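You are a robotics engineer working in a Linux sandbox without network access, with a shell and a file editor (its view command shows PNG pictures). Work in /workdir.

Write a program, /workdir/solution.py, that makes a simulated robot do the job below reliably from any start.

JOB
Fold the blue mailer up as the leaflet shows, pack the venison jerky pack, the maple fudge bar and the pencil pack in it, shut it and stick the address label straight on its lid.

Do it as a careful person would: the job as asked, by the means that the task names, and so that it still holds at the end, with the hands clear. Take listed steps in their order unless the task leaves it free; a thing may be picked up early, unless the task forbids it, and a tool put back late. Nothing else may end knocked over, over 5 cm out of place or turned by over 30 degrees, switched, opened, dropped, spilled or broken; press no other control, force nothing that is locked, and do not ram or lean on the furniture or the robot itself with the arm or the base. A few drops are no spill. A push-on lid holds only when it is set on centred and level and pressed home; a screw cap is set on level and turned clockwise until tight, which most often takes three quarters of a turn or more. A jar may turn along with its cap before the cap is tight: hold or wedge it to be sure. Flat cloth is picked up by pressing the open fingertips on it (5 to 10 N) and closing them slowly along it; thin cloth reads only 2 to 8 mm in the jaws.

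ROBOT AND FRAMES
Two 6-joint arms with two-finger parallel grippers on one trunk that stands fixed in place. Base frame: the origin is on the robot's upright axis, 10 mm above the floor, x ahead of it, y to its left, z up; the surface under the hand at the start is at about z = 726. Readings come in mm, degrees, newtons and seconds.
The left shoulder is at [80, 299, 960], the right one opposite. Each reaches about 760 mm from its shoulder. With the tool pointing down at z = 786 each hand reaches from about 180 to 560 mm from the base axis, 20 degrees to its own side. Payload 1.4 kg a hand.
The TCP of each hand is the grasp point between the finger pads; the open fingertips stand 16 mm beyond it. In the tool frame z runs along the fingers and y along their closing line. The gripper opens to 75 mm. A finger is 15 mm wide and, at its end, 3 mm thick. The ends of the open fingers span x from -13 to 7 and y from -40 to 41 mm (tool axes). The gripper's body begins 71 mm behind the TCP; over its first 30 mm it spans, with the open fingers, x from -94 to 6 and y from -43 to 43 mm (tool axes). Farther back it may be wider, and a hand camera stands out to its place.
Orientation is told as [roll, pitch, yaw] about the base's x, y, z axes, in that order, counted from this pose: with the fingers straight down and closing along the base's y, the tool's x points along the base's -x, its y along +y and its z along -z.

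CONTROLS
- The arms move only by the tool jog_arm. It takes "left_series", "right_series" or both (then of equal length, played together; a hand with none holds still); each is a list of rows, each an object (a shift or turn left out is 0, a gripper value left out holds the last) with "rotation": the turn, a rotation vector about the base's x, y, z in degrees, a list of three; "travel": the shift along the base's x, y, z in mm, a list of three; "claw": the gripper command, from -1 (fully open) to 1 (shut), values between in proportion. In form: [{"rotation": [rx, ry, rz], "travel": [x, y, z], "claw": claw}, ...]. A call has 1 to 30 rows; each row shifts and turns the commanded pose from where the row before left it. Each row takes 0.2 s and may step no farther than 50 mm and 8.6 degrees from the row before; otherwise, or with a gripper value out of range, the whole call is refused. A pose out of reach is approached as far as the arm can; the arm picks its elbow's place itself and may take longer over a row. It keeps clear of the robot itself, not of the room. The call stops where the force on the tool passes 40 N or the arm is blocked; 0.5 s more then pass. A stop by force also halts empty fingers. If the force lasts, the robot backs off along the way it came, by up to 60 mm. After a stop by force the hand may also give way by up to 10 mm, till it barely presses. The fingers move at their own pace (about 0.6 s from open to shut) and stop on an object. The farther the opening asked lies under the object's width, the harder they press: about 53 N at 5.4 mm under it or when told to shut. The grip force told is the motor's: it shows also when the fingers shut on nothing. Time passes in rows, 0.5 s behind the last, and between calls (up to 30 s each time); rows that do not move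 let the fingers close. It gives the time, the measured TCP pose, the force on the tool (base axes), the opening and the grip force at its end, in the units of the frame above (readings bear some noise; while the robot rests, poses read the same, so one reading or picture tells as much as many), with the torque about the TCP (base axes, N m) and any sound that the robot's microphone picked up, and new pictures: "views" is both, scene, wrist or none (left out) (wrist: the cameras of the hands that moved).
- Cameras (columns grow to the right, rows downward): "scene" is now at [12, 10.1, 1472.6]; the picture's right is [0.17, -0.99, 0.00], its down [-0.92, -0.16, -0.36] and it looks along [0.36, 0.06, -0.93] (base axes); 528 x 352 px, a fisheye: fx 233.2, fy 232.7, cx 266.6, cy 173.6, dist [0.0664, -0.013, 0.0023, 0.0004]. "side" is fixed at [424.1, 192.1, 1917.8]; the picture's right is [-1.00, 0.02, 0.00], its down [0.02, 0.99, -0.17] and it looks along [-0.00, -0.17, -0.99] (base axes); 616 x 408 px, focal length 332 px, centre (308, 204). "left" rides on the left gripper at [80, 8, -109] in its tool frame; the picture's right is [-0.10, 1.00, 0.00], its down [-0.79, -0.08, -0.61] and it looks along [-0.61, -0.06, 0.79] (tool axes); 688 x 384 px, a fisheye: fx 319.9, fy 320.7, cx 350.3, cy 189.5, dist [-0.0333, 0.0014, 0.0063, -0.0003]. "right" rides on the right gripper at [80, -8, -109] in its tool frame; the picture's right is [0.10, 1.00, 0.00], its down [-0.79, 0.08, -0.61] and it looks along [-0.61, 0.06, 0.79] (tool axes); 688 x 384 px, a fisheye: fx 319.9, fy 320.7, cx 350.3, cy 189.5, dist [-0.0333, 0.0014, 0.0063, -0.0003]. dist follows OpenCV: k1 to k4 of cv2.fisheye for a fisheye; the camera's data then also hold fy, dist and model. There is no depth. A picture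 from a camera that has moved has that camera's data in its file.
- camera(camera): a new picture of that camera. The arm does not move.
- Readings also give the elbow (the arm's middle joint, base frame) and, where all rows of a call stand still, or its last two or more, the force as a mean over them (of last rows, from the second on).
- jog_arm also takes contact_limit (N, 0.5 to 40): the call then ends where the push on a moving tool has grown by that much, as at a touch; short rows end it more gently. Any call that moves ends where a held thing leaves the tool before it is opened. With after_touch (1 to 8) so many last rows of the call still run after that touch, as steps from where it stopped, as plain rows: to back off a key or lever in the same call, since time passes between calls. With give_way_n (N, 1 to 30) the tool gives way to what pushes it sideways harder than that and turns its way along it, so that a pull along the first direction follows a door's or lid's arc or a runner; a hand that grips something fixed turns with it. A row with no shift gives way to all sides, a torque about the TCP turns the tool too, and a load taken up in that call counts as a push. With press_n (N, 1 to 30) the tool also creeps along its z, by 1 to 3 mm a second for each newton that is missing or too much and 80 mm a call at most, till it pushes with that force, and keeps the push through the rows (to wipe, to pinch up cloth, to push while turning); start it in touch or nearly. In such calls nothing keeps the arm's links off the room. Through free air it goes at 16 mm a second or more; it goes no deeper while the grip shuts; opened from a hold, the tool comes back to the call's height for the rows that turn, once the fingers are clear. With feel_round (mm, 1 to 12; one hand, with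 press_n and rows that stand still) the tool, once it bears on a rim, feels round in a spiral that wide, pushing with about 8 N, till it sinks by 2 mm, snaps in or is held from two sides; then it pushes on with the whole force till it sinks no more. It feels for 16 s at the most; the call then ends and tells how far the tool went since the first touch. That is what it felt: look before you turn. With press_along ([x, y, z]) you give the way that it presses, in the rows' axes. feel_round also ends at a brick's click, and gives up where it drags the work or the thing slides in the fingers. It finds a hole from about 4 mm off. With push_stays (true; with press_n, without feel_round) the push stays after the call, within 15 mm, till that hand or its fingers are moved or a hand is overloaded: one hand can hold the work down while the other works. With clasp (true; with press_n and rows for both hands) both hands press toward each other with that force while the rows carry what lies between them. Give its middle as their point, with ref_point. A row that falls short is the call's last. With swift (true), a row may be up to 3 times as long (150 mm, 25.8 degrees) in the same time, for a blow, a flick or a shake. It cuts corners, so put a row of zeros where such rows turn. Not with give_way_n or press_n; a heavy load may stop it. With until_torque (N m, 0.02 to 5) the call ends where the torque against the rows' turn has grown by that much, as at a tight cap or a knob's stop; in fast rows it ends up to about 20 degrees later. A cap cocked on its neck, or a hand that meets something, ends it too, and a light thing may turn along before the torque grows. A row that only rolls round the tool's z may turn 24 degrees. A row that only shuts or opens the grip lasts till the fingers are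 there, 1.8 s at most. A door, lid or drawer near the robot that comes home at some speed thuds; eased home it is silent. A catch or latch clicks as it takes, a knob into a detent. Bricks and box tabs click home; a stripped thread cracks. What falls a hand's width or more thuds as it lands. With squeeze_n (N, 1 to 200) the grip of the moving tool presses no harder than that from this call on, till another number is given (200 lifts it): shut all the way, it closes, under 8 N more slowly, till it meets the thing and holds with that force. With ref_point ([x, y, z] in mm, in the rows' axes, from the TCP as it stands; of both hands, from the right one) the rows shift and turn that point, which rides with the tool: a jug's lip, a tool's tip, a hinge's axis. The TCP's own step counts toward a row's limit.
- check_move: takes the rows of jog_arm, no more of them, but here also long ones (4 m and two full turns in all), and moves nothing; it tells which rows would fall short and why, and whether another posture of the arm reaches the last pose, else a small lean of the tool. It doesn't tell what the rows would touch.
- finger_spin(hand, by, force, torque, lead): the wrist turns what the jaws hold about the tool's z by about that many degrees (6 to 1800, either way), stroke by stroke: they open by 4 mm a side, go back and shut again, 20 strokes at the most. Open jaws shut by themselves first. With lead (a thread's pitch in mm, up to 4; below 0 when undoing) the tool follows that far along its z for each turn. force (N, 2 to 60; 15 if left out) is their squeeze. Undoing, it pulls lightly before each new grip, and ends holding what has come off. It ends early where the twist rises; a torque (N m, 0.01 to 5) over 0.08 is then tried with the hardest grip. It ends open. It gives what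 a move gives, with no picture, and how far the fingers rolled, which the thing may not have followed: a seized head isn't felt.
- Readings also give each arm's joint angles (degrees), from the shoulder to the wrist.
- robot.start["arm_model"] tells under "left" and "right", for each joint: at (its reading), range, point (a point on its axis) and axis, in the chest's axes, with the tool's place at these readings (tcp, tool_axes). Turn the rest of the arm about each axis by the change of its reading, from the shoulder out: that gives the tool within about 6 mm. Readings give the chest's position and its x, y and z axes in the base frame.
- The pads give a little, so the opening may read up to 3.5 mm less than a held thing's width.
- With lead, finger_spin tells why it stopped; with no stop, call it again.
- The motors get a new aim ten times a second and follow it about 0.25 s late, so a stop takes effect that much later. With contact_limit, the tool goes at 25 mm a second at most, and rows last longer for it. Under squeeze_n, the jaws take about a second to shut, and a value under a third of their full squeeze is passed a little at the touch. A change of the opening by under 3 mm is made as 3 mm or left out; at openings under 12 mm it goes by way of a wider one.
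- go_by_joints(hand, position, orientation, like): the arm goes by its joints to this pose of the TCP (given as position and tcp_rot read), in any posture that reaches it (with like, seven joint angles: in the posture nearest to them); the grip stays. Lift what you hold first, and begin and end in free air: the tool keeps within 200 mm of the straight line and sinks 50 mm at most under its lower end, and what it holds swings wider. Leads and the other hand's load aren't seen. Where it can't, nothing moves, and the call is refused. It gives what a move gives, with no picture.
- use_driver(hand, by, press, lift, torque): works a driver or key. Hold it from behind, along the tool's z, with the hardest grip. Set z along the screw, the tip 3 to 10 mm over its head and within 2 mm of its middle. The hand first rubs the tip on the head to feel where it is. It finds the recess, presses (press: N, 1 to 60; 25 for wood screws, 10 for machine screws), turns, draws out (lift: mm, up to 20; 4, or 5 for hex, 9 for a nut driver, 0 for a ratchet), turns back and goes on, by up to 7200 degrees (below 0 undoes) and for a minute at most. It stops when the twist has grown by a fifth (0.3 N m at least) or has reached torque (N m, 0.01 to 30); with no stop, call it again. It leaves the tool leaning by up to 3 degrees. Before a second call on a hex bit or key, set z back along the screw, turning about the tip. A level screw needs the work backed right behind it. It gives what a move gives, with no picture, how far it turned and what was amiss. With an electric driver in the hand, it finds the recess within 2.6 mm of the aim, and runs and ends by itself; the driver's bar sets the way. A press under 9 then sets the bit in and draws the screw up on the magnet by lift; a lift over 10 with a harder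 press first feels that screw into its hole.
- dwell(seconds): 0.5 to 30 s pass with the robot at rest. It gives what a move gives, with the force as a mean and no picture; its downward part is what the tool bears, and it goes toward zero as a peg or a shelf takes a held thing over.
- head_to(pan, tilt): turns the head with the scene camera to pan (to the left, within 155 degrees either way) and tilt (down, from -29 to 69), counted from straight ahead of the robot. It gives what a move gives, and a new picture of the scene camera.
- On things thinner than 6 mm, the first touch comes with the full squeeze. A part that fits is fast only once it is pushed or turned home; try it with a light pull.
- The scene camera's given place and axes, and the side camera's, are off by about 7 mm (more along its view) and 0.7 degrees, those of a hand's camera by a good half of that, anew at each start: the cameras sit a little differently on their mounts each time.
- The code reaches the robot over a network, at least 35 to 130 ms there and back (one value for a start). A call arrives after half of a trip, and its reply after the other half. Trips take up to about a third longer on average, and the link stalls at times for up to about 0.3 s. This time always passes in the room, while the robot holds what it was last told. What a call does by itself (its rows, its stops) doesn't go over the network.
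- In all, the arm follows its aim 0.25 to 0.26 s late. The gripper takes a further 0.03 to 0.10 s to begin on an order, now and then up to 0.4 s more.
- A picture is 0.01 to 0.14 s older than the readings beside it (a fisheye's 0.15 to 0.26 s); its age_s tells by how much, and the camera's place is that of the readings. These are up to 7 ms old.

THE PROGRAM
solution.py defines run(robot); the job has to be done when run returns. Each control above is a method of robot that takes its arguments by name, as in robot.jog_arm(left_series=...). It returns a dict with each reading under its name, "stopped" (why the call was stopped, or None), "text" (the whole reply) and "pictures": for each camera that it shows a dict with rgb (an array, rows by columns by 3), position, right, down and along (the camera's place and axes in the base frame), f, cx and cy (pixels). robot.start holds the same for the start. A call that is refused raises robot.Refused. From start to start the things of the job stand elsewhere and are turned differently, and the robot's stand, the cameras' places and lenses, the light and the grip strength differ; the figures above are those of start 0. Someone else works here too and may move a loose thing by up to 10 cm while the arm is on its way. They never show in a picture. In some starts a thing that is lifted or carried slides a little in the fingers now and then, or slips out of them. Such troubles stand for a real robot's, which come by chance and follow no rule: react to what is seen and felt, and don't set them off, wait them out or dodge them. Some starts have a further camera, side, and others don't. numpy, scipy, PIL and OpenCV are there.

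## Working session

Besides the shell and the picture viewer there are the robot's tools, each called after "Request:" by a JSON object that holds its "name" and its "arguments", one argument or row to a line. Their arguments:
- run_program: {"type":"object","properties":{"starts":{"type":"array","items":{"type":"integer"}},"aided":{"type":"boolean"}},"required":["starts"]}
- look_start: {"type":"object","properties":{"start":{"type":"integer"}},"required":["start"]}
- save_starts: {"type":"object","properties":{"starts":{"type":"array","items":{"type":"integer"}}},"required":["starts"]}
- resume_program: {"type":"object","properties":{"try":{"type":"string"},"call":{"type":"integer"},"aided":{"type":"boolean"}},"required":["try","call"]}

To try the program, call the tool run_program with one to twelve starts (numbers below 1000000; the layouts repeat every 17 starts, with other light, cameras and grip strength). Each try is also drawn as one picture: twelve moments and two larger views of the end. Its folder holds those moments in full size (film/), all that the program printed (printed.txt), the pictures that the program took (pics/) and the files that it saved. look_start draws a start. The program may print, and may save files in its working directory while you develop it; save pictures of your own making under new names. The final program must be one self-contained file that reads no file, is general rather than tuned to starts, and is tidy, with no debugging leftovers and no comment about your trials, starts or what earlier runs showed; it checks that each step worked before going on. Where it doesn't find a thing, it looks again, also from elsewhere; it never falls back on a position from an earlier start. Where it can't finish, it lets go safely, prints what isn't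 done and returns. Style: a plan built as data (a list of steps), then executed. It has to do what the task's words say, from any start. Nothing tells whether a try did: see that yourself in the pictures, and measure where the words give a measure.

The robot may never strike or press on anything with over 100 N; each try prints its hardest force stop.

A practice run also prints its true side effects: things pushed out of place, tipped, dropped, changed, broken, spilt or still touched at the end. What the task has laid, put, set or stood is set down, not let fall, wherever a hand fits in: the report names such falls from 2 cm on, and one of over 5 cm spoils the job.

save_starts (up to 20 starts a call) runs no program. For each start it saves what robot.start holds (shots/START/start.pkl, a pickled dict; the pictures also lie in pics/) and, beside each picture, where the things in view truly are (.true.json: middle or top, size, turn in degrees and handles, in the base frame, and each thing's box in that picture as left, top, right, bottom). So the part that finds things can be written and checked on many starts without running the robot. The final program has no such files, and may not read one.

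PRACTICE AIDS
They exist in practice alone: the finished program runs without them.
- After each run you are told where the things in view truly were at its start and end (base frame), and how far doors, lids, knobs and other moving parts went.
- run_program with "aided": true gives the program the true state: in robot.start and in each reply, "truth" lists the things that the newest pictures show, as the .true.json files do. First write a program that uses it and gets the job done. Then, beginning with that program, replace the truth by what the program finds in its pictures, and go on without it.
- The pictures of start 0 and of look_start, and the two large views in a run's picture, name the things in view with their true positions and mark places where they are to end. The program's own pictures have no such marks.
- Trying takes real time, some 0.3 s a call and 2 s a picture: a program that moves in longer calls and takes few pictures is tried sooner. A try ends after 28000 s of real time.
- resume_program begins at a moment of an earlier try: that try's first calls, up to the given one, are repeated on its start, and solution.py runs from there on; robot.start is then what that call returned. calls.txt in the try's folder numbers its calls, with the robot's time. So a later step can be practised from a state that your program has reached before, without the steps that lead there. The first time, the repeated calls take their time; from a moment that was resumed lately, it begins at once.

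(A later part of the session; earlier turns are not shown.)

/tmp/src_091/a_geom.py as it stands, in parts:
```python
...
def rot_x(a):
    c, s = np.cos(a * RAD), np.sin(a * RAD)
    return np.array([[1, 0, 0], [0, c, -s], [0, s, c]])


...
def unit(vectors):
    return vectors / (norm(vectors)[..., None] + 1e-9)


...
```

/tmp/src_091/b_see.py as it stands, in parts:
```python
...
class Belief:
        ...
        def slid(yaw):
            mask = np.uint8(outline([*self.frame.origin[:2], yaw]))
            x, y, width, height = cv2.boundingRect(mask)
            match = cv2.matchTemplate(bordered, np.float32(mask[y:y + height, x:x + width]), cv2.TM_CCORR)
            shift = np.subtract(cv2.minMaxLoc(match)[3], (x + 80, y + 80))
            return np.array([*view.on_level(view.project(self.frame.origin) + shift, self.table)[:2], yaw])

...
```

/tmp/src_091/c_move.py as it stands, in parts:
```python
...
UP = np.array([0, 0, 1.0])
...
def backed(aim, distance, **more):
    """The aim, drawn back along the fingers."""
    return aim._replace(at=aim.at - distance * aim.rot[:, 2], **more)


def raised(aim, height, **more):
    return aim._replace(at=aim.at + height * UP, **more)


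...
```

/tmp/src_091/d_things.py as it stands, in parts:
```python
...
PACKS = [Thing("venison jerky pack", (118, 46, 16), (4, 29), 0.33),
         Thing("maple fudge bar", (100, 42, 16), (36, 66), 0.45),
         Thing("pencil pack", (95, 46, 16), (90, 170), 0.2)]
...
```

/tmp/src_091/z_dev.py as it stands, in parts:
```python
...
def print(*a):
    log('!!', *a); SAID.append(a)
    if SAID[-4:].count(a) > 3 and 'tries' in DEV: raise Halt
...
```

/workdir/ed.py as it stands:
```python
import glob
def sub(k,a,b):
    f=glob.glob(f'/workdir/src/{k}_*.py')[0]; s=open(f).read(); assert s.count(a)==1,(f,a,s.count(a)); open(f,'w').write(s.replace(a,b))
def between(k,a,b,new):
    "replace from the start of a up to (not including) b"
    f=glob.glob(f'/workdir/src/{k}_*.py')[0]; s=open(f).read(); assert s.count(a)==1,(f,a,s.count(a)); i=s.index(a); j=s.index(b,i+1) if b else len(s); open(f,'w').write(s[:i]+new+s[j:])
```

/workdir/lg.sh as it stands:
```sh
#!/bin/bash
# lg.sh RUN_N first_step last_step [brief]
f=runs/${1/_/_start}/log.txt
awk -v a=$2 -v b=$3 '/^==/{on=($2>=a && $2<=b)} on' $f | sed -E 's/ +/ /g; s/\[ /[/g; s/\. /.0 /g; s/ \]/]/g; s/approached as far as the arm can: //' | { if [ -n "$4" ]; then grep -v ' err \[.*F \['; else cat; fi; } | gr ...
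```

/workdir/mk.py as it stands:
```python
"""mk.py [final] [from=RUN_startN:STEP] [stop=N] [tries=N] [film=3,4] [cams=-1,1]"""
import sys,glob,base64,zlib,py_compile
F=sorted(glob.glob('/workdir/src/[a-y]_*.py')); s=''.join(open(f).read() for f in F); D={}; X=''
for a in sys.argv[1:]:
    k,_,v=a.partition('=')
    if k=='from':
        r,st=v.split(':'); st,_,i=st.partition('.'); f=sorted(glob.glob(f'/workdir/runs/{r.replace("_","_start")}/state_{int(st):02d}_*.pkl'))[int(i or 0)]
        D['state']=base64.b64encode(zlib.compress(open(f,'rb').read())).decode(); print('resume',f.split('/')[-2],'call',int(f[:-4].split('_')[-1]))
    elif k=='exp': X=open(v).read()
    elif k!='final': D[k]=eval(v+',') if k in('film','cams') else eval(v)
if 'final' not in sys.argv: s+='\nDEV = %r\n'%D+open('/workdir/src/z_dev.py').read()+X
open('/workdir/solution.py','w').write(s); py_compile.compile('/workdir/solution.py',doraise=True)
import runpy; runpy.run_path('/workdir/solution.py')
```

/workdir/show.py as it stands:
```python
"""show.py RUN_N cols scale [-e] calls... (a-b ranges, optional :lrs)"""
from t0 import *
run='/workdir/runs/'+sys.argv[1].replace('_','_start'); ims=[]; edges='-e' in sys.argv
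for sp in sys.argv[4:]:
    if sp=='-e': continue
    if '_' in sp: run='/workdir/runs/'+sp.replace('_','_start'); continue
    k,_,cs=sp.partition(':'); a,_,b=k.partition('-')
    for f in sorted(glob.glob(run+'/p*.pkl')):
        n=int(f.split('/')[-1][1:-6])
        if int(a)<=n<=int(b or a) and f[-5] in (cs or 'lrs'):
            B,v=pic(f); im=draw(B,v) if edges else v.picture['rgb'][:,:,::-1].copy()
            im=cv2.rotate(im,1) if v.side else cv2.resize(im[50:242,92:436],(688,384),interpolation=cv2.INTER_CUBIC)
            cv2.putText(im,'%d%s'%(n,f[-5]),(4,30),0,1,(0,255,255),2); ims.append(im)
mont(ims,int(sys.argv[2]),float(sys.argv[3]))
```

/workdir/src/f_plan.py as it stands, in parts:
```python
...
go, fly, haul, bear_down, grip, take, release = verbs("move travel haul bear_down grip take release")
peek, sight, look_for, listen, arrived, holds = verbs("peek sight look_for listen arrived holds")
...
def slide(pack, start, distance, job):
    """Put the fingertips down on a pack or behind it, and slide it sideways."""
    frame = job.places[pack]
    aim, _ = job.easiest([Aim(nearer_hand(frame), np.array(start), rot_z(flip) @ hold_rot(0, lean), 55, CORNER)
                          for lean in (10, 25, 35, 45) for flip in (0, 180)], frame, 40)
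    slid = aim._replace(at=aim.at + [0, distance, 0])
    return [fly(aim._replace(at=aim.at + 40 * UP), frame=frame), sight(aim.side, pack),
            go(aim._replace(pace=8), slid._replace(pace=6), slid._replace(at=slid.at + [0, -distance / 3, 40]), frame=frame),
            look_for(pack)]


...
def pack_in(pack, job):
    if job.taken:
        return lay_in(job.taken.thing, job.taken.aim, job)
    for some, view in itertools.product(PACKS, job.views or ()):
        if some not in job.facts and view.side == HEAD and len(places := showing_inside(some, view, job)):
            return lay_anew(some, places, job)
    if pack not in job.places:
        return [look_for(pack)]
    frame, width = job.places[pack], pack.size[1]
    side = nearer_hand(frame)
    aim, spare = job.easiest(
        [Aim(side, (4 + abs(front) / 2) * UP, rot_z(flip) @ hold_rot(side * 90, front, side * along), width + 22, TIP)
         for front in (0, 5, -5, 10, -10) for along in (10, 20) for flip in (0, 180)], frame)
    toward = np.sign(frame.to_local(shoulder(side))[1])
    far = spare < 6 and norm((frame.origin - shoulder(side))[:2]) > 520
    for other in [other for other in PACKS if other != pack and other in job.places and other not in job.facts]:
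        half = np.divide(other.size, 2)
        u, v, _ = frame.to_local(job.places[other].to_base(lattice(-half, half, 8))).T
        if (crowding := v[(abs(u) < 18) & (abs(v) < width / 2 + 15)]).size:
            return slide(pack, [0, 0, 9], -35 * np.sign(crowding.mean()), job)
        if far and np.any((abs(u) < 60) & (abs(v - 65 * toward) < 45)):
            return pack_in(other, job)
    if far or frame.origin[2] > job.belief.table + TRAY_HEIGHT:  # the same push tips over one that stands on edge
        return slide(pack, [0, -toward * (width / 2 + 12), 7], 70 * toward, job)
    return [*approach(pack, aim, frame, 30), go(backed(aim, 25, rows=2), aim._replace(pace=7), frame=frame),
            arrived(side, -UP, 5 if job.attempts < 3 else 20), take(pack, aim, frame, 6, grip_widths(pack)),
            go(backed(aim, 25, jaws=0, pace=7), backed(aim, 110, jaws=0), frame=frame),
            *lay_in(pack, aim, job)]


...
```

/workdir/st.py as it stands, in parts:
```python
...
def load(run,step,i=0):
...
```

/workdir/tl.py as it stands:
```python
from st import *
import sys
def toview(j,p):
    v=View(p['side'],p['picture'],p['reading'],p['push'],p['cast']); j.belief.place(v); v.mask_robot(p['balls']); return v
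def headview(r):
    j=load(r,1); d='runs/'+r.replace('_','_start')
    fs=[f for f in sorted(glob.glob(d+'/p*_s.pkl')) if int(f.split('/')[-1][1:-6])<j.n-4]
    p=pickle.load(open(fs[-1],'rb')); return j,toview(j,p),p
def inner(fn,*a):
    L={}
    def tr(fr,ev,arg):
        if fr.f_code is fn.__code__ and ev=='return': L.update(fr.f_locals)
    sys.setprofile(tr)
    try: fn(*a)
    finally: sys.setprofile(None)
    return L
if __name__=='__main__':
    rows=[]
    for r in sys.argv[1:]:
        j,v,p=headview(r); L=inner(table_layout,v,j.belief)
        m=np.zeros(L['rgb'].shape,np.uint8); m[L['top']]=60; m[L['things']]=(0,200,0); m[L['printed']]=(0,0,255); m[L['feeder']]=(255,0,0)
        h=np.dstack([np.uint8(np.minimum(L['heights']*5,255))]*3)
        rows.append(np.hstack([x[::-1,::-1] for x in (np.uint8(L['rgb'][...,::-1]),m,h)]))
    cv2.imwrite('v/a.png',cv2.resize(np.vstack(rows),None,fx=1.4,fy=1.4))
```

```bash
cd /workdir && cat src/c_move.py
```

```text
# ---------------------------------------------------------------- motion

UP = np.array([0, 0, 1.0])
NO_PUSH = np.zeros(3)
NO_BALLS = np.zeros((0, 4))
OPEN = 75

# Where a point of the tool is to go, and how hard it is to push there.  What is left out stays.
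Aim = namedtuple("Aim", "side at rot jaws point push pace rows", defaults=(None, None, None, None, None, 30, 1))
Row = namedtuple("Row", "reading push jaws point")


def down(force):
    return np.array([0, 0, -force])


def backed(aim, distance, **more):
    """The aim, drawn back along the fingers."""
    return aim._replace(at=aim.at - distance * aim.rot[:, 2], **more)


def raised(aim, height, **more):
    return aim._replace(at=aim.at + height * UP, **more)


def joints_for(aim, frame):
    rot = frame.axes @ aim.rot
    return inverse(aim.side, frame.to_base(aim.at) - rot @ aim.point, rot)


class Clutter:
    """The things on the table, given as a map of their heights."""

    def __init__(self, heights, table):
        self.heights, self.corner, self.pitch = heights, MAP[0, 0] + [0, 0, table], 2 * MAP_PITCH
        solid = heights[::2, ::2, None] > np.arange(0, 400, self.pitch)
        self.field = np.full(solid.shape, 400.0)
        if solid.any():
            self.field = self.pitch * (distance_transform_edt(~solid) - distance_transform_edt(solid) + solid)

    def distance(self, points):
        """Negative inside a thing."""
        return map_coordinates(self.field, (points - self.corner).T / self.pitch, order=1, mode="nearest")


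class Arm:
    """What one arm was last asked to do, and the commands that make it do so."""

    def __init__(self, side, reply):
        self.side = side
        self.jaws = reply[NAME[side] + "_grip_width"]
        self.read(reply)
        self.wanted = Row(self.reading, NO_PUSH, self.jaws, TIP)
        self.lead = np.zeros(6)
        self.sent = self.pose
        self.adrift = False  # whether the robot's commanded pose may differ from the one sent

    def read(self, reply):
        self.pose = read_pose(reply, self.side)
        self.reading = inverse(self.side, *self.pose)[0]
        self.opening = reply[NAME[self.side] + "_grip_width"]
        self.force = np.array(reply[NAME[self.side] + "_ft_force"])
        self.torque = np.array(reply[NAME[self.side] + "_ft_torque"])

    def give_in(self):
        """After a stop the robot holds the pose that it reads."""
        self.wanted = self.wanted._replace(reading=self.reading, push=NO_PUSH)
        self.sent, self.lead, self.jaws = self.pose, np.zeros(6), None

    @property
    def lag(self):
        """The way from where the hand is to where it should be."""
        return forward(self.side, self.wanted.reading).tcp - self.pose[0]

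    def command(self, row):
        """The pose to command so that the soft joints come to the row's pose with its push, or as near as they may."""
        arm = forward(self.side, row.reading)
        torques = push_torques(arm, arm.tcp + arm.rot @ row.point, row.push)
        self.lead = np.clip(self.lead + (row.reading - self.wanted.reading) / 2, -SERVO_LAG, SERVO_LAG)
        joints = np.clip(row.reading + self.lead + torques / SERVO_STIFFNESS / RAD, *JOINT_RANGE.T)
        tcp, rot = forward(self.side, joints)[:2]
        for _ in range(10):
            if body_gaps(placed(hand_balls(round(max(row.jaws, self.opening))), tcp, rot)).min() > 3:
                break
            tcp[0] += 1.5
        return tcp, rot

    def step(self, row):
        """One row of jog_arm toward the given one, and whether it gets there."""
        tcp, rot = self.command(row)
        travel, rotation = tcp - self.sent[0], to_rotvec(rot @ self.sent[1].T)
        excess = max(1, norm(travel) / 49, norm(rotation) / 8.4)
        travel, rotation = travel / excess, rotation / excess
        self.sent, self.wanted = (self.sent[0] + travel, from_rotvec(rotation) @ self.sent[1]), row
        step = {"travel": travel.tolist(), "rotation": rotation.tolist()}
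        if row.jaws != self.jaws:
            self.jaws, step["claw"] = row.jaws, float(np.clip(1 - 2 * row.jaws / OPEN, -1, 1))
        return step, excess == 1

    def take_back(self, steps, shortfall):
        """The first of these steps has fallen short by so many mm, and the others have not been made."""
        shares = [min(1, shortfall / (norm(steps[0]["travel"]) + 1e-6))] + [1] * len(steps)
        for step, share in reversed([*zip(steps, shares)]):
            self.sent = (self.sent[0] - np.multiply(step["travel"], share),
                         from_rotvec(np.multiply(step["rotation"], -share)) @ self.sent[1])
        self.jaws, self.adrift = None, True


class Rig:
    """Both arms and the cameras, moved in true coordinates."""

    def __init__(self, robot):
        self.robot = robot
        self.arms = {side: Arm(side, robot.start) for side in SIDES}
        mounts = {}
        for side, arm in self.arms.items():
            eye, axes = given_pose(robot.start["pictures"][NAME[side]])
            mounts[side] = (eye - arm.pose[0]) @ arm.pose[1], arm.pose[1].T @ axes
        self.belief = Belief(mounts)
        self.casts = dict.fromkeys(NAME, 1.0)
        self.clutter = Clutter(np.zeros(MAP.shape[:2]), 0)
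        self.clicks = 0
        self.random = np.random.default_rng(0)

    def call(self, control, **arguments):
        try:
            reply = getattr(self.robot, control)(**arguments)
        except self.robot.Refused as refusal:
            raise Trouble(f"{control} was refused: {refusal}")
        if "left_position" in reply:
            for arm in self.arms.values():
                arm.read(reply)
        self.clicks += str(reply.get("heard")).count("click")
        return reply

    def posture(self, side):
        arm = self.arms[side]
        return forward(side, self.belief.from_reading(side, arm.reading, arm.wanted.push))

    def balls(self, side):
        return arm_balls(self.posture(side), hand_balls(round(self.arms[side].opening)))

    def place_of(self, side, frame=None):
        arm = self.posture(side)
        return (frame or self.belief.frame).to_local(arm.tcp + arm.rot @ self.arms[side].wanted.point)

    def picture(self, side):
        picture = self.call("camera", camera=NAME[side])["pictures"][NAME[side]]
        arm = self.arms.get(side)
        view = View(side, picture, arm and arm.reading, arm and arm.wanted.push, self.casts[side])
        self.belief.place(view)
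        view.mask_robot(np.vstack([self.balls(LEFT), self.balls(RIGHT)]))
        return view

    def play(self, rows, **options):
        """Send rows, each a dict by side.  Where a call merely ends early or falls short, it is taken up again."""
        rows, hitches = list(rows), 0
        while rows:
            series, numbers, done = {side: [] for row in rows for side in row}, [], 0
            while done < len(rows) and len(numbers) < 30:
                steps = {side: self.arms[side].step(rows[done].get(side, self.arms[side].wanted)) for side in series}
                for side in series:
                    series[side].append(steps[side][0])
                numbers.append(done)
                done += all(arrived for _, arrived in steps.values())
            reply = self.call("jog_arm", **{NAME[side] + "_series": series[side] for side in series}, **options)
            let_go = re.search(r"stopped in row (\d+).*held thing left", reply["text"])
            short = re.search(r"(\w+) hand out of reach.*?row (\d+).*?short by ([\d.]+) mm", reply["text"])
            if reply["stopped"]:
                for side in SIDES if "force" in reply["stopped"] else series:
                    self.arms[side].give_in()
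                if not let_go:
                    raise Trouble(reply["stopped"])
                hitches += 1
                done = numbers[int(let_go[1]) - 1] + (hitches > 3)
            elif short:
                hand, row, shortfall = short[1], int(short[2]) - 1, float(short[3])
                for side in series:
                    self.arms[side].take_back(series[side][row:], shortfall * (NAME[side] == hand))
                if shortfall > 25:
                    raise Trouble("a pose was out of reach")
                done = numbers[row] + 1
            rows = rows[done:]

    def settle(self, side):
        """Bring the arm's commanded pose back to the one on record, from which short rows and pressing take it."""
        arm = self.arms[side]
        (tcp, rot), arm.adrift = arm.sent, False
        self.call("go_by_joints", hand=NAME[side], position=tcp.tolist(),
                  orientation=Rotation.from_matrix(rot @ TOOL_DOWN).as_euler("xyz", degrees=True).tolist())

    def resolve(self, aim, last, frame):
        """An aim's start and end in the base frame, each as place of the point, axes and push."""
        point = last.point if aim.point is None else np.array(aim.point, float)
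        arm = forward(aim.side, self.belief.from_reading(aim.side, last.reading, last.push))
        start = arm.tcp + arm.rot @ point, arm.rot, last.push
        end = (start[0] if aim.at is None else frame.to_base(aim.at),
               start[1] if aim.rot is None else frame.axes @ aim.rot,
               start[2] if aim.push is None else frame.axes @ aim.push)
        return start, end, last._replace(point=point, jaws=last.jaws if aim.jaws is None else aim.jaws)

    def rows_for(self, steps, frame):
        """Rows for straight moves through the steps, and the least margin of the joints."""
        last = {side: arm.wanted for side, arm in self.arms.items()}
        rows, margins = [], []
        for step in steps:
            aims = [step] if isinstance(step, Aim) else step
            legs = [(aim, *self.resolve(aim, last[aim.side], frame)) for aim in aims]
            count = int(np.ceil(max(
                max(aim.rows, norm(b[0] - a[0]) / aim.pace, norm(to_rotvec(b[1] @ a[1].T)) / 6, norm(b[2] - a[2]) / 9)
                for aim, a, b, _ in legs) - 0.02))
            for share in np.arange(1, count + 1) / count:
                for aim, a, b, row in legs:
                    rot = from_rotvec(share * to_rotvec(b[1] @ a[1].T)) @ a[1]
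                    place, push = a[0] + share * (b[0] - a[0]), a[2] + share * (b[2] - a[2])
                    joints, margin = inverse(aim.side, place - rot @ row.point, rot)
                    last[aim.side] = row._replace(reading=self.belief.to_reading(aim.side, joints, push), push=push)
                    margins.append(margin)
                rows.append({aim.side: last[aim.side] for aim in aims})
        return rows, min(margins)

    def move(self, *steps, frame=None, **options):
        """Go straight through the steps; a step is an aim, or a list of aims for both hands."""
        rows, margin = self.rows_for(steps, frame or self.belief.frame)
        if margin < -6:
            raise Trouble("a move would leave the arm's reach")
        self.play(rows, **options)

    def clearance_test(self, side, opening, load=NO_BALLS):
        """A function that tells how far the arm stays from everything at given joint angles."""
        card, others = cKDTree(card_points(*self.belief.poses())), self.balls(-side)
        hand = np.vstack([hand_balls(round(opening)), load])

        def clearance(joints):
            balls = arm_balls(forward(side, joints), hand)
            centres = balls[:, :3]
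            distances = (card.query(centres, distance_upper_bound=120)[0], self.clutter.distance(centres),
                         centres[:, 2] - self.belief.table)
            return min((distances - balls[:, 3]).min(), gap(balls, others) - 10, self.belief.leeway(side, joints, hand)[1])

        return clearance

    def route(self, side, goal, clearance, room):
        """Joint angles, row by row, of a short way that keeps `room` from everything."""
        limits = JOINT_RANGE.T + [[6], [-6]]
        corners = straight = np.linspace(self.belief.from_reading(side, self.arms[side].wanted.reading, NO_PUSH), goal, 4)
        at_start, at_goal = clearance(corners[0]), clearance(goal)
        best = None
        for attempt in range(400):
            trial = corners.copy()
            if attempt:
                which = (slice(1, 2), slice(2, 3), slice(1, 3))[attempt % 3]
                inward = (straight - corners)[which] * self.random.uniform(0, 0.5, 6) * (attempt % 2)
                jitter = self.random.normal(0, 2 + 16 * self.random.random() ** 2, 6)
                trial[which] = np.clip(trial[which] + inward + jitter, *limits)
            way = np.vstack([joint_steps(side, a, b) for a, b in zip(trial, trial[1:])])
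            gone = np.cumsum(norm(np.diff(way, axis=0, prepend=trial[:1]) * [1, 1, 1, 0.5, 0.5, 0.4]))
            needed = np.minimum(room, np.minimum(at_start + gone, at_goal + gone[-1] - gone) - 4)
            lack = np.maximum(needed - [clearance(joints) for joints in way], 0)
            cost = np.sum(lack + lack ** 2 / 2) + gone[-1]
            if best is None or cost < best[0]:
                best, corners = (cost, way, lack.max()), trial
            if best[2] < 3 + attempt / 40 and not 0 < attempt < 60:
                return best[1]
        raise Trouble("there is no free way for the arm")

    def travel(self, *aims, frame=None, room=25, load=NO_BALLS):
        """Take hands through free air to their aims, one after the other.  One that is in the other's way goes first."""
        trips = []
        for aim in aims:
            _, (place, rot, _), row = self.resolve(aim, self.arms[aim.side].wanted, frame or self.belief.frame)
            goal, margin = inverse(aim.side, place - rot @ row.point, rot)
            if margin < -6:
                raise Trouble("a pose is out of reach")
            between_arms = gap(arm_balls(forward(aim.side, goal), hand_balls(round(row.jaws))), self.balls(-aim.side))
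            trips.append((max(0, 35 - between_arms), aim.side, row, goal))
        for _, side, row, goal in sorted(trips, key=lambda trip: trip[0]):
            arm = self.arms[side]
            way = self.route(side, goal, self.clearance_test(side, max(row.jaws, arm.opening), load), room)
            readings = [self.belief.to_reading(side, joints, NO_PUSH) for joints in [*way, goal, goal]]
            self.play({side: row._replace(reading=reading, push=NO_PUSH)} for reading in readings)
            if arm.adrift or norm(arm.lag) > 7:
                self.settle(side)


def joint_steps(side, start, end):
    """Joint angles after start, up to end, about a brisk row apart."""
    poses = [forward(side, joints) for joints in np.linspace(start, end, 4)]
    rows = max(max(norm(b.tcp - a.tcp) / 40, norm(cv2.Rodrigues(b.rot @ a.rot.T)[0].T)[0] / (7.5 * RAD))
               for a, b in zip(poses, poses[1:]))
    return np.linspace(start, end, int(3 * rows) + 2)[1:]
```

```bash
cd /workdir && ./lg.sh 091_2015 15 15 | sed -n '14,60p' | cut -c1-200; python3 show.py 091_2015 3 0.7 337-337:l 349-351:l 365-367:l 341-341:s; head -30 runs/091_start2015/printed.txt | cut -c1-250 | grep -i -E "penc|trea" | head
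```

```text
 337 spot penci l [2.3 1.6 -6.1]
 338 penc[609, 329, 746] y-100 t0
 338 t667 l [-1.2 10.3 48.7] err [-1.2 -1.4 1.7] F [0.7 0.4 -3.0] g 54.9
 341 spot venis s None
 341 spot maple s [11.9 -4.3 0.1]
 341 spot penci s [-0.8 -1.7 -1.0]
 341 spot addre s [4.2 -2.8 -0.2]
 347 inspect 0.94 [399.6 -61.7 733.6 -92.4] err [0.6 -1.7 -0.4 -0.4] fit 0.97
== 15 pack the pencil pack call 347 t687
 spare 51 lying 146
 349 spot penci l [-3.3 0.5 -1.0]
 350 t692 l [5.1 2.8 41.0] err [-0.1 -2.3 2.9] F [0.2 -0.4 1.9] g 68.0
 351 spot penci l [-1.5 -0.6 -0.8]
 352 t694 l [-0.5 -0.5 9.8] err [-0.5 -0.5 0.8] F [-0.3 1.6 1.7] g 68.0
 353 penc[628, 326, 746] y-101 t0
 353 t699 l [-399.6 191.5 15.0] err [-0.1 2.0 2.0] F [-0.1 4.3 3.9] g 3.1
 354 t700 l [-399.6 191.5 15.0] err [-0.1 2.0 2.0] F [-0.3 3.2 4.8] g 3.1
!! pack the pencil pack: the left hand does not hold the pencil pack
 355 t702 r [319.7 -16.3 189.0] err [-0.9 0.5 -1.0] F [-0.3 -2.6 -0.5] g 0.0
 356 trea[583, 319, 738] y-93 t0 penc[631, 326, 746] y-100 t0
 356 t703 l [-399.2 191.2 14.5] err [0.2 1.7 1.5] F [-0.1 -6.5 1.2] g 17.1
 357 t705 l [-329.6 608.9 821.0] err [-0.4 1.6 2.8] F [-0.5 -3.6 -1.3] g 17.1
 363 inspect 0.94 [399.9 -61.4 733.6 -92.3] err [0.9 -1.4 -0.4 -0.3] fit 0.96
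== 15 pack the pencil pack call 363 t712
 spare 52 lying 146
 365 spot penci l [-2.6 0.9 -0.6]
 366 t717 l [5.1 2.8 40.2] err [-0.1 -2.4 2.1] F [-1.2 7.1 0.2] g 67.8
 367 spot penci l [-0.0 -2.4 -0.3]
 368 t719 l [0.2 -2.5 11.4] err [0.2 -2.5 2.4] F [-0.5 7.2 0.9] g 67.8
 369 penc[631, 326, 747] y-100 t0
 369 t722 l [-397.0 216.2 14.9] err [0.3 3.5 1.9] F [-0.4 -3.2 0.0] g 46.8
 370 t723 l [-397.0 216.2 14.9] err [0.3 3.5 1.9] F [0.0 -2.5 -0.5] g 46.8
 371 penc[613, 346, 847] y-100 t1
 371 t725 l [19.6 18.1 114.7] err [0.5 -0.7 -0.9] F [-2.7 7.0 -1.3] g 46.8
 372 penc[382, 130, 855] y-92 t2
 374 peek [398.8 -61.7 733.6 -92.4] err [-0.2 -1.7 -0.4 -0.4] fit 0.96
 375 penc[400, -62, 851] y-92 t2
 375 t731 l [0.6 3.8 119.1] err [0.6 0.8 1.1] F [3.2 2.3 0.5] g 46.8
 376 penc[405, -59, 794] y-92 t3
 376 t732 l [-0.8 8.0 61.9] err [-0.8 1.0 1.5] F [2.2 1.6 0.4] g 46.8
 377 penc[406, -58, 782] y-92 t3
 377 t733 l [-1.8 8.3 49.3] err [-1.8 1.3 0.9] F [-0.2 -0.4 1.7] g 46.8
 378 penc[406, -58, 777] y-92 t0
 378 t735 l [-2.4 9.0 49.1] err [-2.4 2.0 0.7] F [-0.3 -0.1 0.4] g 54.6
 379 t736 l [-13.3 -7.8 118.2] err [-0.9 -0.2 0.8] F [-0.7 0.2 -2.5] g 54.6
 385 inspect 0.94 [399.8 -61.8 733.6 -92.4] err [0.8 -1.8 -0.4 -0.4] fit 0.96
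```

View /workdir/v/a.png

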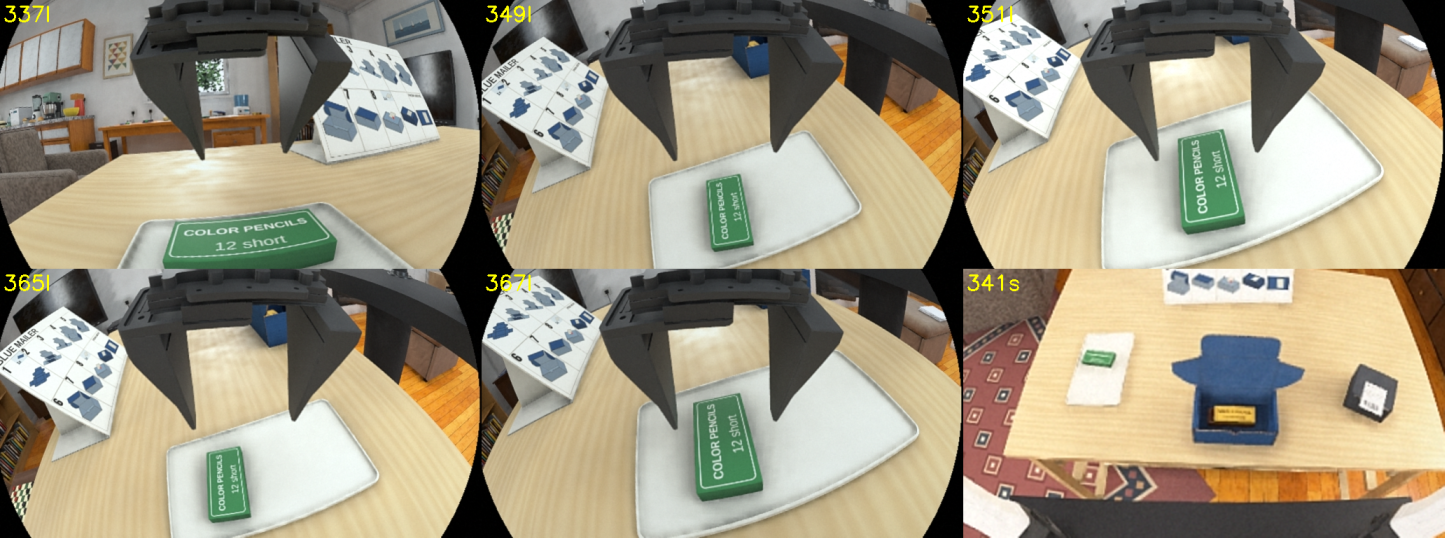

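```bash
cd /workdir && cat > /tmp/e1.py <<'EOF'
from ed import *
sub('f','''    return [fly(aim._replace(at=aim.at + 40 * UP), frame=frame), sight(aim.side, pack),
            go(aim._replace(pace=8), slid._replace(pace=6), slid._replace(at=slid.at + [0, -distance / 3, 40]), frame=frame),
            look_for(pack)]''','''    return [fly(backed(aim._replace(at=20 * UP), 60), frame=frame), sight(aim.side, pack),
            go(raised(aim, 40), aim._replace(pace=8), slid._replace(pace=6), slid._replace(at=slid.at + [0, -distance / 3, 40]),
               frame=frame),
            look_for(pack)]''')
sub('f','(4 + abs(front) / 2) * UP','(4 + abs(front) / 3) * UP')
EOF
./py /tmp/e1.py; python3 mk.py from=091_2004:15 stop=16; ./lg.sh 091_2018 5 6 | cut -c1-190 | head -70
```

```text
resume 091_start2004 call 324
== 5 lift the right back ear's edge call 232 t480
 spare 5 lying 30
 234 peek [278.1 -110.0 740.9 -108.0] err [0.1 0.0 -2.1 -0.0] fit 0.90
 235 ["right hand out of reach, row 7 (row 7: the arm would meet the robot's body; short by 4.0 mm and 1.0 degrees)"]
 235 t487 r [87.8 84.0 -1.4] err [1.8 -1.0 -3.9] F [-2.5 -8.6 36.0] g 69.7
 236 blue[278, -111, 744] y-108 t0 rbe=5
 236 t492 r [81.9 84.8 1.9] err [-2.1 -0.2 -0.6] F [1.4 -2.9 25.2] g 61.4
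 237 blue[278, -110, 744] y-108 t0 rbe=7
 237 t498 r [81.1 80.9 -2.0] err [-2.9 -4.1 -4.5] F [2.3 -0.3 8.4] g 50.6
 238 t501 r [90.9 85.7 55.5] err [0.9 0.7 3.0] F [0.1 -1.0 -3.3] g 75.0
!! settle right 240 [-1.3 -0.7 -2.1]
 245 inspect 0.95 [277.9 -110.7 740.9 -108.0] err [-0.1 -0.7 -2.1 0.0] fit 0.97
== 5 lift the right back ear's edge call 245 t510
 spare 5 lying 30
 247 peek [278.4 -109.4 740.9 -107.9] err [0.4 0.6 -2.1 0.1] fit 0.95
 248 ["right hand out of reach, row 7 (row 7: the arm would meet the robot's body; short by 8.0 mm and 2.0 degrees)", 'stopped in row 7 (right hand): the force 
 248 t517 r [88.7 82.7 0.9] err [0.0 0.0 0.] F [-1.6 -6.5 27.4] g 70.0
!! lift the right back ear's edge: stopped in row 7 (right hand): the force on the tool passed its limit at 42 N (the readings are from after the stop); the com
 249 t518 l [-328.7 -59.5 188.4] err [0.0 -0.0 -0.] F [-0.3 -1.1 -0.5] g 0.0
 250 t520 r [121.9 88.0 1.6] err [-1.9 -0.0 0.2] F [-2.6 -7.3 27.2] g 74.6
 251 t522 r [252.9 319.7 809.3] err [0.5 -5.0 -3.2] F [-0.6 4.0 -0.8] g 74.8
 257 inspect 0.96 [277.5 -110.5 740.9 -108.0] err [-0.5 -0.5 -2.1 -0.0] fit 0.97
== 5 lift the right back ear's edge call 257 t530
 spare 5 lying 30
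!! settle right 258 [7.3 1.1 4.3]
 260 peek [278.8 -109.8 740.9 -108.0] err [0.8 0.2 -2.1 0.0] fit 0.95
 261 ["right hand out of reach, row 7 (row 7: the arm would meet the robot's body; short by 4.0 mm and 1.0 degrees)"]
 261 t537 r [87.9 85.6 -0.4] err [1.9 0.6 -2.9] F [3.0 -3.0 28.8] g 69.5
 262 rbe=11
 262 t543 r [82.4 85.5 0.5] err [-1.6 0.5 -2.0] F [2.3 -3.0 24.7] g 59.2
 263 blue[278, -109, 744] y-108 t0 rbe=44
 263 t549 r [81.8 82.8 -1.8] err [-2.2 -2.2 -4.3] F [2.8 -0.1 8.7] g 51.9
 264 blue[278, -107, 744] y-108 t0 rbe=21
 264 t552 r [91.3 84.9 51.8] err [1.3 -0.1 -0.7] F [-2.4 0.4 -2.7] g 75.0
!! settle right 266 [0.1 1.2 -0.5]
 271 inspect 0.95 [278.1 -108.2 740.9 -107.9] err [0.1 -1.2 -2.1 0.1] fit 0.97
== 6 fold the right back ear in call 271 t560
 spare 6 lying 29
 275 peek [278.8 -107.8 740.9 -107.8] err [0.8 -0.8 -2.1 0.2] fit 0.96
 276 t570 l [-56.4 80.0 2.8] err [-1.4 -0.0 -0.2] F [-0.8 -4.0 4.1] g 0.0
 277 t571 l [-53.8 80.8 3.5] err [1.2 0.8 0.5] F [-1.8 1.5 19.3] g 0.0
 278 t572 l [-53.8 80.9 3.5] err [1.2 0.9 0.5] F [-3.1 1.2 22.0] g 0.0
 279 rbe=82
 279 t576 r [100.6 84.1 43.8] err [4.6 -0.9 -0.6] F [2.7 -2.0 0.7] g 60.3
 280 rbe=148
 281 t584 r [59.6 84.9 22.3] err [1.8 -0.1 -0.7] F [2.5 -1.1 1.0] g 60.3
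 282 rbe=87
 282 t585 r [109.2 85.0 101.2] err [-0.8 -0.0 1.2] F [-0.4 -0.0 -2.9] g 60.1
 283 t587 l [-52.9 80.0 84.2] err [2.1 -0.0 1.2] F [0.3 1.3 -1.5] g 0.0
 289 inspect 0.95 [278.2 -107.9 740.9 -107.9] err [0.2 -0.9 -2.1 0.1] fit 0.98
```

Request:
{"name": "resume_program", "arguments": {
  "try": "091_start2004",
  "call": 324,
  "aided": true
}}

```text
start 2004: the program ran to its end; ended at 869 s after 117 calls; force stops 0; side effects: none; picture: runs/092_start2004/film.png
truly, at the start (base frame, mm): blue mailer middle [423.0, -9.0, 739.0], turned -82.0 degrees; venison jerky pack middle [531.0, 293.0, 749.0], turned -62.0 degrees; blue mailer inside top [427.0, -9.0, 740.0], turned -82.0 degrees; maple fudge bar middle [603.0, 328.0, 749.0], turned -64.0 degrees; pencil pack middle [675.0, 363.0, 749.0], turned -66.0 degrees; address label middle [422.0, -466.0, 812.0], turned -98.0 degrees; blue mailer front wall middle [329.0, -23.0, 739.0], turned to 0.0 degrees (shut 90.0, open 0.0); blue mailer right front ear middle [347.0, -143.0, 739.0], turned to -0.0 degrees (shut 90.0, open 0.0); blue mailer left front ear middle [313.0, 98.0, 739.0], turned to -0.0 degrees (shut 90.0, open 0.0); blue mailer right outer wall middle [442.0, -143.0, 739.0], turned to -0.0 degrees (shut 90.0, open 0.0); blue mailer right wall top middle [447.0, -183.0, 739.0], turned to 0.0 degrees (shut 90.0, open 0.0); blue mailer right inner wall middle [453.0, -222.0, 739.0], turned to 0.0 degrees (shut 90.0, open 0.0); blue mailer left outer wall middle [404.0, 124.0, 739.0], turned to -0.0 degrees (shut 90.0, open 0.0); blue mailer back wall middle [518.0, 4.0, 739.0], turned to -0.0 degrees (shut 90.0, open 0.0); blue mailer right back ear middle [533.0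, -117.0, 739.0], turned to 0.0 degrees (shut 90.0, open 0.0); blue mailer left wall top middle [399.0, 164.0, 739.0], turned to 0.0 degrees (shut 90.0, open 0.0)
truly, at the end (base frame, mm): blue mailer middle [422.0, -9.0, 739.0], turned -91.0 degrees; venison jerky pack middle [430.0, -8.0, 748.0], turned -90.0 degrees; blue mailer inside top [426.0, -9.0, 740.0], turned -91.0 degrees; maple fudge bar middle [429.0, -10.0, 764.0], turned -92.0 degrees; pencil pack middle [675.0, 363.0, 749.0], turned -66.0 degrees; address label middle [422.0, -466.0, 812.0], turned -98.0 degrees; label feeder middle [462.0, -472.0, 775.0], turned -98.0 degrees; blue mailer right lid wing middle [480.0, -125.0, 869.0], turned to -0.3 degrees (shut 90.0, open 0.0); blue mailer left lid wing middle [484.0, 104.0, 869.0], turned to -1.3 degrees (shut 90.0, open 0.0); blue mailer left wall top middle [424.0, 86.0, 812.0], turned to 90.1 degrees (shut 90.0, open 0.0); blue mailer right wall top middle [421.0, -105.0, 812.0], turned to 92.5 degrees (shut 90.0, open 0.0); blue mailer right outer wall middle [421.0, -108.0, 776.0], turned to 89.6 degrees (shut 90.0, open 0.0); blue mailer left outer wall middle [424.0, 89.0, 776.0], turned to 89.6 degrees (shut 90.0, open 0.0); blue mailer left front ear middle [391.0, 86.0, 774.0], turned to 89.5 degrees (shut 90.0, open 0.0); blue mailer right front ear middle [388.0, -104.0, 774.0], turned to 89.5 degrees (shut 90.0, open 0.0); blue mailer left inner wall middle [424.0, 82.0, 776.0], turned to 89.3 degrees (shut 90.0, open 0.0)
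truly, parts that move: blue mailer front wall turns from 90 (shut) to 0 (open) degrees: 0 at the start, 0 to 147.9 on the way, 89.2 at the end; blue mailer right front ear turns from 90 (shut) to 0 (open) degrees: -0 at the start, -30.5 to 143.7 on the way, 89.5 at the end; blue mailer left front ear turns from 90 (shut) to 0 (open) degrees: -0 at the start, -30.5 to 143.7 on the way, 89.5 at the end; blue mailer right outer wall turns from 90 (shut) to 0 (open) degrees: -0 at the start, -0 to 90.3 on the way, 89.6 at the end; blue mailer right wall top turns from 90 (shut) to 0 (open) degrees: 0 at the start, 0 to 98.4 on the way, 92.5 at the end; blue mailer right inner wall turns from 90 (shut) to 0 (open) degrees: 0 at the start, 0 to 108.2 on the way, 86.9 at the end; blue mailer left outer wall turns from 90 (shut) to 0 (open) degrees: -0 at the start, -0 to 90.3 on the way, 89.6 at the end; blue mailer back wall turns from 90 (shut) to 0 (open) degrees: -0 at the start, -0 to 92.3 on the way, 90.2 at the end
```

```bash
cd /workdir && ./lg.sh 092_2004 15 15 | cut -c1-200 | head -40; python3 show.py 092_2004 3 0.7 324-345:l
```

```text
== 15 pack the pencil pack call 324 t623
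 spare 85 lying 93
 326 spot penci l None
 329 spot venis s None
 329 spot maple s [10.2 -0.0 2.1]
 329 spot penci s [0.9 2.4 1.0]
 329 spot addre s [2.8 -0.6 0.8]
!! pack the pencil pack: the pencil pack is not where it was
 330 t638 l [-535.4 -191.3 202.8] err [0.6 -0.5 -1.6] F [1.5 -1.1 -1.9] g 0.0
 331 t639 r [524.2 -174.4 201.3] err [0.3 -0.7 -3.2] F [1.8 1.3 0.3] g 0.0
 337 inspect 0.94 [422.1 -7.7 735.5 -90.8] err [0.1 1.3 -2.5 0.2] riw 90/87 fit 0.95
== 15 pack the pencil pack call 337 t650
 spare 85 lying 93
 339 spot penci l None
 342 spot venis s None
 342 spot maple s [10.8 0.4 0.7]
 342 spot penci s [1.3 1.8 0.0]
 342 spot addre s [2.9 -0.6 0.8]
!! pack the pencil pack: the pencil pack is not where it was
 343 t665 l [-534.2 -193.9 204.2] err [0.8 -4.0 -0.2] F [1.2 0.1 -1.2] g 0.0
 344 t666 r [525.0 -174.7 202.5] err [0.2 -0.3 -1.9] F [1.6 1.6 0.8] g 0.0
 350 inspect 0.94 [422.2 -8.4 735.5 -90.9] err [0.2 0.6 -2.5 0.1] riw 90/87 fit 0.95
== 15 pack the pencil pack call 350 t677
 spare 85 lying 93
 352 spot penci l None
 355 spot venis s None
 355 spot maple s [11.2 1.2 2.2]
 355 spot penci s [1.4 2.7 -0.7]
 355 spot addre s [2.9 -0.6 0.8]
!! pack the pencil pack: the pencil pack is not where it was
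 356 t693 l [-534.0 -190.4 202.6] err [1.5 0.1 -1.9] F [-2.2 1.1 0.9] g 0.0
 357 t694 r [523.2 -174.0 201.5] err [-1.1 0.1 -3.0] F [3.0 2.4 1.2] g 0.0
 363 inspect 0.94 [422.2 -8.3 735.5 -90.9] err [0.2 0.7 -2.5 0.1] riw 90/87 fit 0.95
== 15 pack the pencil pack call 363 t705
 spare 85 lying 93
 365 spot penci l None
 368 spot venis s None
 368 spot maple s [12.4 0.5 -0.2]
 368 spot penci s [0.9 1.6 1.3]
 368 spot addre s [2.9 -0.6 0.8]
```

View /workdir/v/a.png

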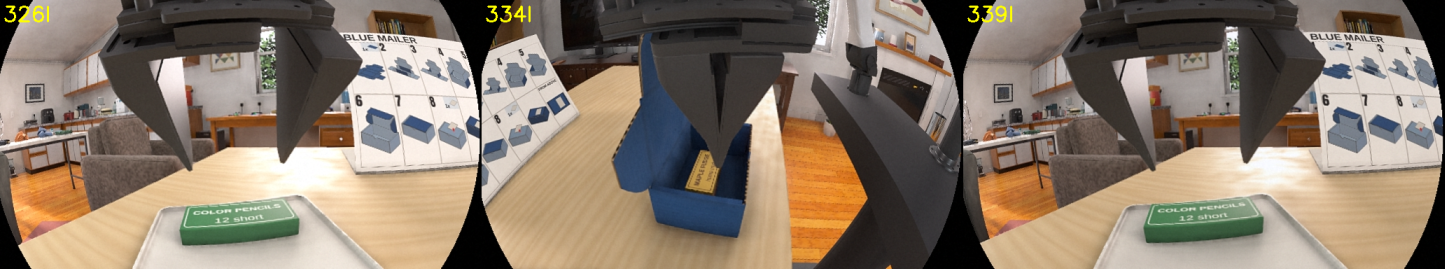

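```bash
cd /workdir && cat > /tmp/t.py <<'EOF'
from tl import *
j=load('091_2004',15)
for f in ['runs/091_start2004/p326_l.pkl','runs/092_start2004/p326_l.pkl']:
    f=glob.glob(f.replace('p326','p*326'))[0]
    p=pickle.load(open(f,'rb')); v=toview(j,p); k=PACKS[2]
    L=inner(find_pack,v,k,j.belief.table+4,j.table)
    print({n:L.get(n) for n in ['x','y','a','b','steep','miss','found','scale']}, v.eye, unit(v.eye-[L['x'],L['y'],L['foot']]), p['T'][k.name]['centre'], L['fit'].x if 'fit' in L else None)
EOF
./py /tmp/t.py; diff /tmp/src_083/d_things.py src/d_things.py | grep -n -B2 -A2 "steep\|0\.6" | head -40
```

```text
{'x': 2332.98779296875, 'y': 4277.50732421875, 'a': 2846.2890625, 'b': 278.9967041015625, 'steep': np.True_, 'miss': np.float64(15.286780241114046), 'found': [], 'scale': np.float64(1.8762960650415306)} [583.5 333.  824.8] [-0.4 -0.9  0. ] [675.0, 363.0, 749.0] [671.6 364.6 101.5]
{'x': 671.1199340820312, 'y': 362.3739929199219, 'a': 70.93858337402344, 'b': 99.26752471923828, 'steep': np.False_, 'miss': np.float64(14.24000142043395), 'found': [], 'scale': np.float64(1.165769299536309)} [512.7 301.8 840.4] [-0.8 -0.3  0.5] [675.0, 363.0, 749.0] [658.8 356.5 114.4]
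39->         if not (0.7 < max(a, b) / length < 1.4 and 0.4 < cv2.contourArea(outline) / (length * width) < 2.2):
40-98a101
41:>         steep = unit(view.eye - [x, y, foot])[2] > 0.6
42-100c103
43-<         def misses(pose):
--
46-103,106c106,111
47-<         fit = least_squares(misses, [x, y, yaw + 90 * (b > a)], loss="soft_l1", f_scale=2)
48:<         steep = unit(view.eye - [x, y, foot])[2] > 0.6
49:<         if steep and np.mean(abs(fit.fun)) < 3 + 1.5 / scale and within(table, fit.x) > 15:
50-<             found.append((np.mean(abs(fit.fun)) - 15 * saturation, *fit.x))
51----
--
54->             fit = least_squares(misses, [x, y, yaw + 90 * (b > a)], loss="soft_l1", f_scale=2, args=[corners])
55->             miss = np.mean(abs(fit.fun))
56:>             if steep and miss < 3 + 1.5 / scale and within(table, fit.x) > 15 and not (rise and view.side == HEAD):
57->                 found.append((miss + rise / 8 - 15 * saturation, rise, *fit.x))
58-109,110c114,115
```

```bash
cd /workdir && cat > /tmp/e1.py <<'EOF'
from ed import *
sub('f','''    return [fly(backed(aim._replace(at=20 * UP), 60), frame=frame), sight(aim.side, pack),
''','''    looking_down = aim._replace(at=np.array([0, distance / 2, 70]), rot=rot_x(-30 * aim.rot[1, 2]) @ aim.rot)
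    return [fly(looking_down, frame=frame), sight(aim.side, pack),
''')
EOF
./py /tmp/e1.py; python3 mk.py from=091_2004:15 stop=16
```

```text
resume 091_start2004 call 324
```

Request:
{"name": "resume_program", "arguments": {
  "try": "091_start2004",
  "call": 324,
  "aided": true
}}

```text
start 2004: the program ran to its end; ended at 706 s after 72 calls; force stops 0; side effects: none; picture: runs/093_start2004/film.png
truly, at the start (base frame, mm): blue mailer middle [423.0, -9.0, 739.0], turned -82.0 degrees; venison jerky pack middle [531.0, 293.0, 749.0], turned -62.0 degrees; blue mailer inside top [427.0, -9.0, 740.0], turned -82.0 degrees; maple fudge bar middle [603.0, 328.0, 749.0], turned -64.0 degrees; pencil pack middle [675.0, 363.0, 749.0], turned -66.0 degrees; address label middle [422.0, -466.0, 812.0], turned -98.0 degrees; blue mailer front wall middle [329.0, -23.0, 739.0], turned to 0.0 degrees (shut 90.0, open 0.0); blue mailer right front ear middle [347.0, -143.0, 739.0], turned to -0.0 degrees (shut 90.0, open 0.0); blue mailer left front ear middle [313.0, 98.0, 739.0], turned to -0.0 degrees (shut 90.0, open 0.0); blue mailer right outer wall middle [442.0, -143.0, 739.0], turned to -0.0 degrees (shut 90.0, open 0.0); blue mailer right wall top middle [447.0, -183.0, 739.0], turned to 0.0 degrees (shut 90.0, open 0.0); blue mailer right inner wall middle [453.0, -222.0, 739.0], turned to 0.0 degrees (shut 90.0, open 0.0); blue mailer left outer wall middle [404.0, 124.0, 739.0], turned to -0.0 degrees (shut 90.0, open 0.0); blue mailer back wall middle [518.0, 4.0, 739.0], turned to -0.0 degrees (shut 90.0, open 0.0); blue mailer right back ear middle [533.0, -117.0, 739.0], turned to 0.0 degrees (shut 90.0, open 0.0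); blue mailer left wall top middle [399.0, 164.0, 739.0], turned to 0.0 degrees (shut 90.0, open 0.0)
truly, at the end (base frame, mm): blue mailer middle [422.0, -9.0, 739.0], turned -91.0 degrees; venison jerky pack middle [430.0, -8.0, 748.0], turned -90.0 degrees; blue mailer inside top [426.0, -9.0, 740.0], turned -91.0 degrees; maple fudge bar middle [429.0, -10.0, 764.0], turned -92.0 degrees; pencil pack middle [675.0, 363.0, 749.0], turned -66.0 degrees; address label middle [422.0, -466.0, 812.0], turned -98.0 degrees; label feeder middle [462.0, -472.0, 775.0], turned -98.0 degrees; blue mailer right lid wing middle [480.0, -125.0, 869.0], turned to -0.3 degrees (shut 90.0, open 0.0); blue mailer left lid wing middle [484.0, 104.0, 869.0], turned to -1.3 degrees (shut 90.0, open 0.0); blue mailer right wall top middle [421.0, -105.0, 812.0], turned to 92.5 degrees (shut 90.0, open 0.0); blue mailer left wall top middle [424.0, 86.0, 812.0], turned to 90.1 degrees (shut 90.0, open 0.0); blue mailer right outer wall middle [421.0, -108.0, 776.0], turned to 89.6 degrees (shut 90.0, open 0.0); blue mailer left outer wall middle [424.0, 89.0, 776.0], turned to 89.6 degrees (shut 90.0, open 0.0); blue mailer right front ear middle [388.0, -104.0, 774.0], turned to 89.5 degrees (shut 90.0, open 0.0); blue mailer right inner wall middle [421.0, -101.0, 776.0], turned to 86.9 degrees (shut 90.0, open 0.0); blue mailer left inner wall middle [424.0, 82.0, 776.0], turned to 89.3 degrees (shut 90.0, open 0.0)
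truly, parts that move: blue mailer front wall turns from 90 (shut) to 0 (open) degrees: 0 at the start, 0 to 89.2 on the way, 89.2 at the end; blue mailer right front ear turns from 90 (shut) to 0 (open) degrees: -0 at the start, -0 to 89.5 on the way, 89.5 at the end; blue mailer left front ear turns from 90 (shut) to 0 (open) degrees: -0 at the start, -0 to 89.5 on the way, 89.5 at the end; blue mailer right outer wall turns from 90 (shut) to 0 (open) degrees: -0 at the start, -0 to 89.6 on the way, 89.6 at the end; blue mailer right wall top turns from 90 (shut) to 0 (open) degrees: 0 at the start, 0 to 92.5 on the way, 92.5 at the end; blue mailer right inner wall turns from 90 (shut) to 0 (open) degrees: 0 at the start, 0 to 86.9 on the way, 86.9 at the end; blue mailer left outer wall turns from 90 (shut) to 0 (open) degrees: -0 at the start, -0 to 89.6 on the way, 89.6 at the end; blue mailer back wall turns from 90 (shut) to 0 (open) degrees: -0 at the start, -0 to -0 on the way, -0 at the end
```

```bash
cd /workdir && ./lg.sh 093_2004 15 15 | cut -c1-200 | head -50; python3 show.py 093_2004 3 0.7 324-345:l
```

```text
== 15 pack the pencil pack call 324 t623
 spare 85 lying 93
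!! pack the pencil pack: a pose is out of reach
 332 inspect 0.94 [422.1 -8.8 735.5 -90.9] err [0.1 0.2 -2.5 0.1] riw 90/87 fit 0.94
== 15 pack the pencil pack call 332 t632
 spare 85 lying 93
!! pack the pencil pack: a pose is out of reach
 340 inspect 0.94 [422.0 -8.4 735.5 -90.8] err [0.0 0.6 -2.5 0.2] riw 90/87 fit 0.95
== 15 pack the pencil pack call 340 t641
 spare 85 lying 93
!! pack the pencil pack: a pose is out of reach
 348 inspect 0.94 [422.3 -8.8 735.5 -90.8] err [0.3 0.2 -2.5 0.2] riw 90/87 fit 0.95
== 15 pack the pencil pack call 348 t650
 spare 85 lying 93
!! pack the pencil pack: a pose is out of reach
 356 inspect 0.95 [422.3 -8.5 735.5 -90.8] err [0.3 0.5 -2.5 0.2] riw 90/87 fit 0.95
== 15 pack the pencil pack call 356 t659
 spare 85 lying 93
!! pack the pencil pack: a pose is out of reach
 364 inspect 0.94 [422.4 -8.2 735.5 -90.8] err [0.4 0.8 -2.5 0.2] riw 90/87 fit 0.95
== 15 pack the pencil pack call 364 t669
 spare 85 lying 93
!! pack the pencil pack: a pose is out of reach
 372 inspect 0.94 [422.2 -8.3 735.5 -90.8] err [0.2 0.7 -2.5 0.2] riw 90/87 fit 0.95
== 15 pack the pencil pack call 372 t678
 spare 85 lying 93
!! pack the pencil pack: a pose is out of reach
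 380 inspect 0.94 [422.1 -8.5 735.5 -90.9] err [0.1 0.5 -2.5 0.1] riw 90/87 fit 0.95
== 15 pack the pencil pack call 380 t687
 spare 85 lying 93
!! pack the pencil pack: a pose is out of reach
 388 inspect 0.94 [422.4 -8.3 735.5 -90.9] err [0.4 0.7 -2.5 0.1] riw 90/87 fit 0.96
== 15 pack the pencil pack call 388 t697
 spare 85 lying 93
!! pack the pencil pack: a pose is out of reach
 396 inspect 0.94 [422.4 -8.4 735.5 -90.8] err [0.4 0.6 -2.5 0.2] riw 90/87 fit 0.95
!! END t706 clicks 2 ven[-1, 7, 9] y1 t0 map[0, 7, 25] y-1 t0 pen[-376, 246, 10] y25 t0 add[456, 7, 73] y-7 t0 llw=-1 l=-1 tf=-0 rlw=-0
!! Not done: pack the pencil pack
!! Not done: lead the lid's wings into the box
!! Not done: crease the tuck flap
!! Not done: bend the tuck flap farther
!! Not done: tuck the flap in
!! Not done: press the lid shut
!! Not done: stick the address label on the lid
!! Not done: leave the lid shut
```

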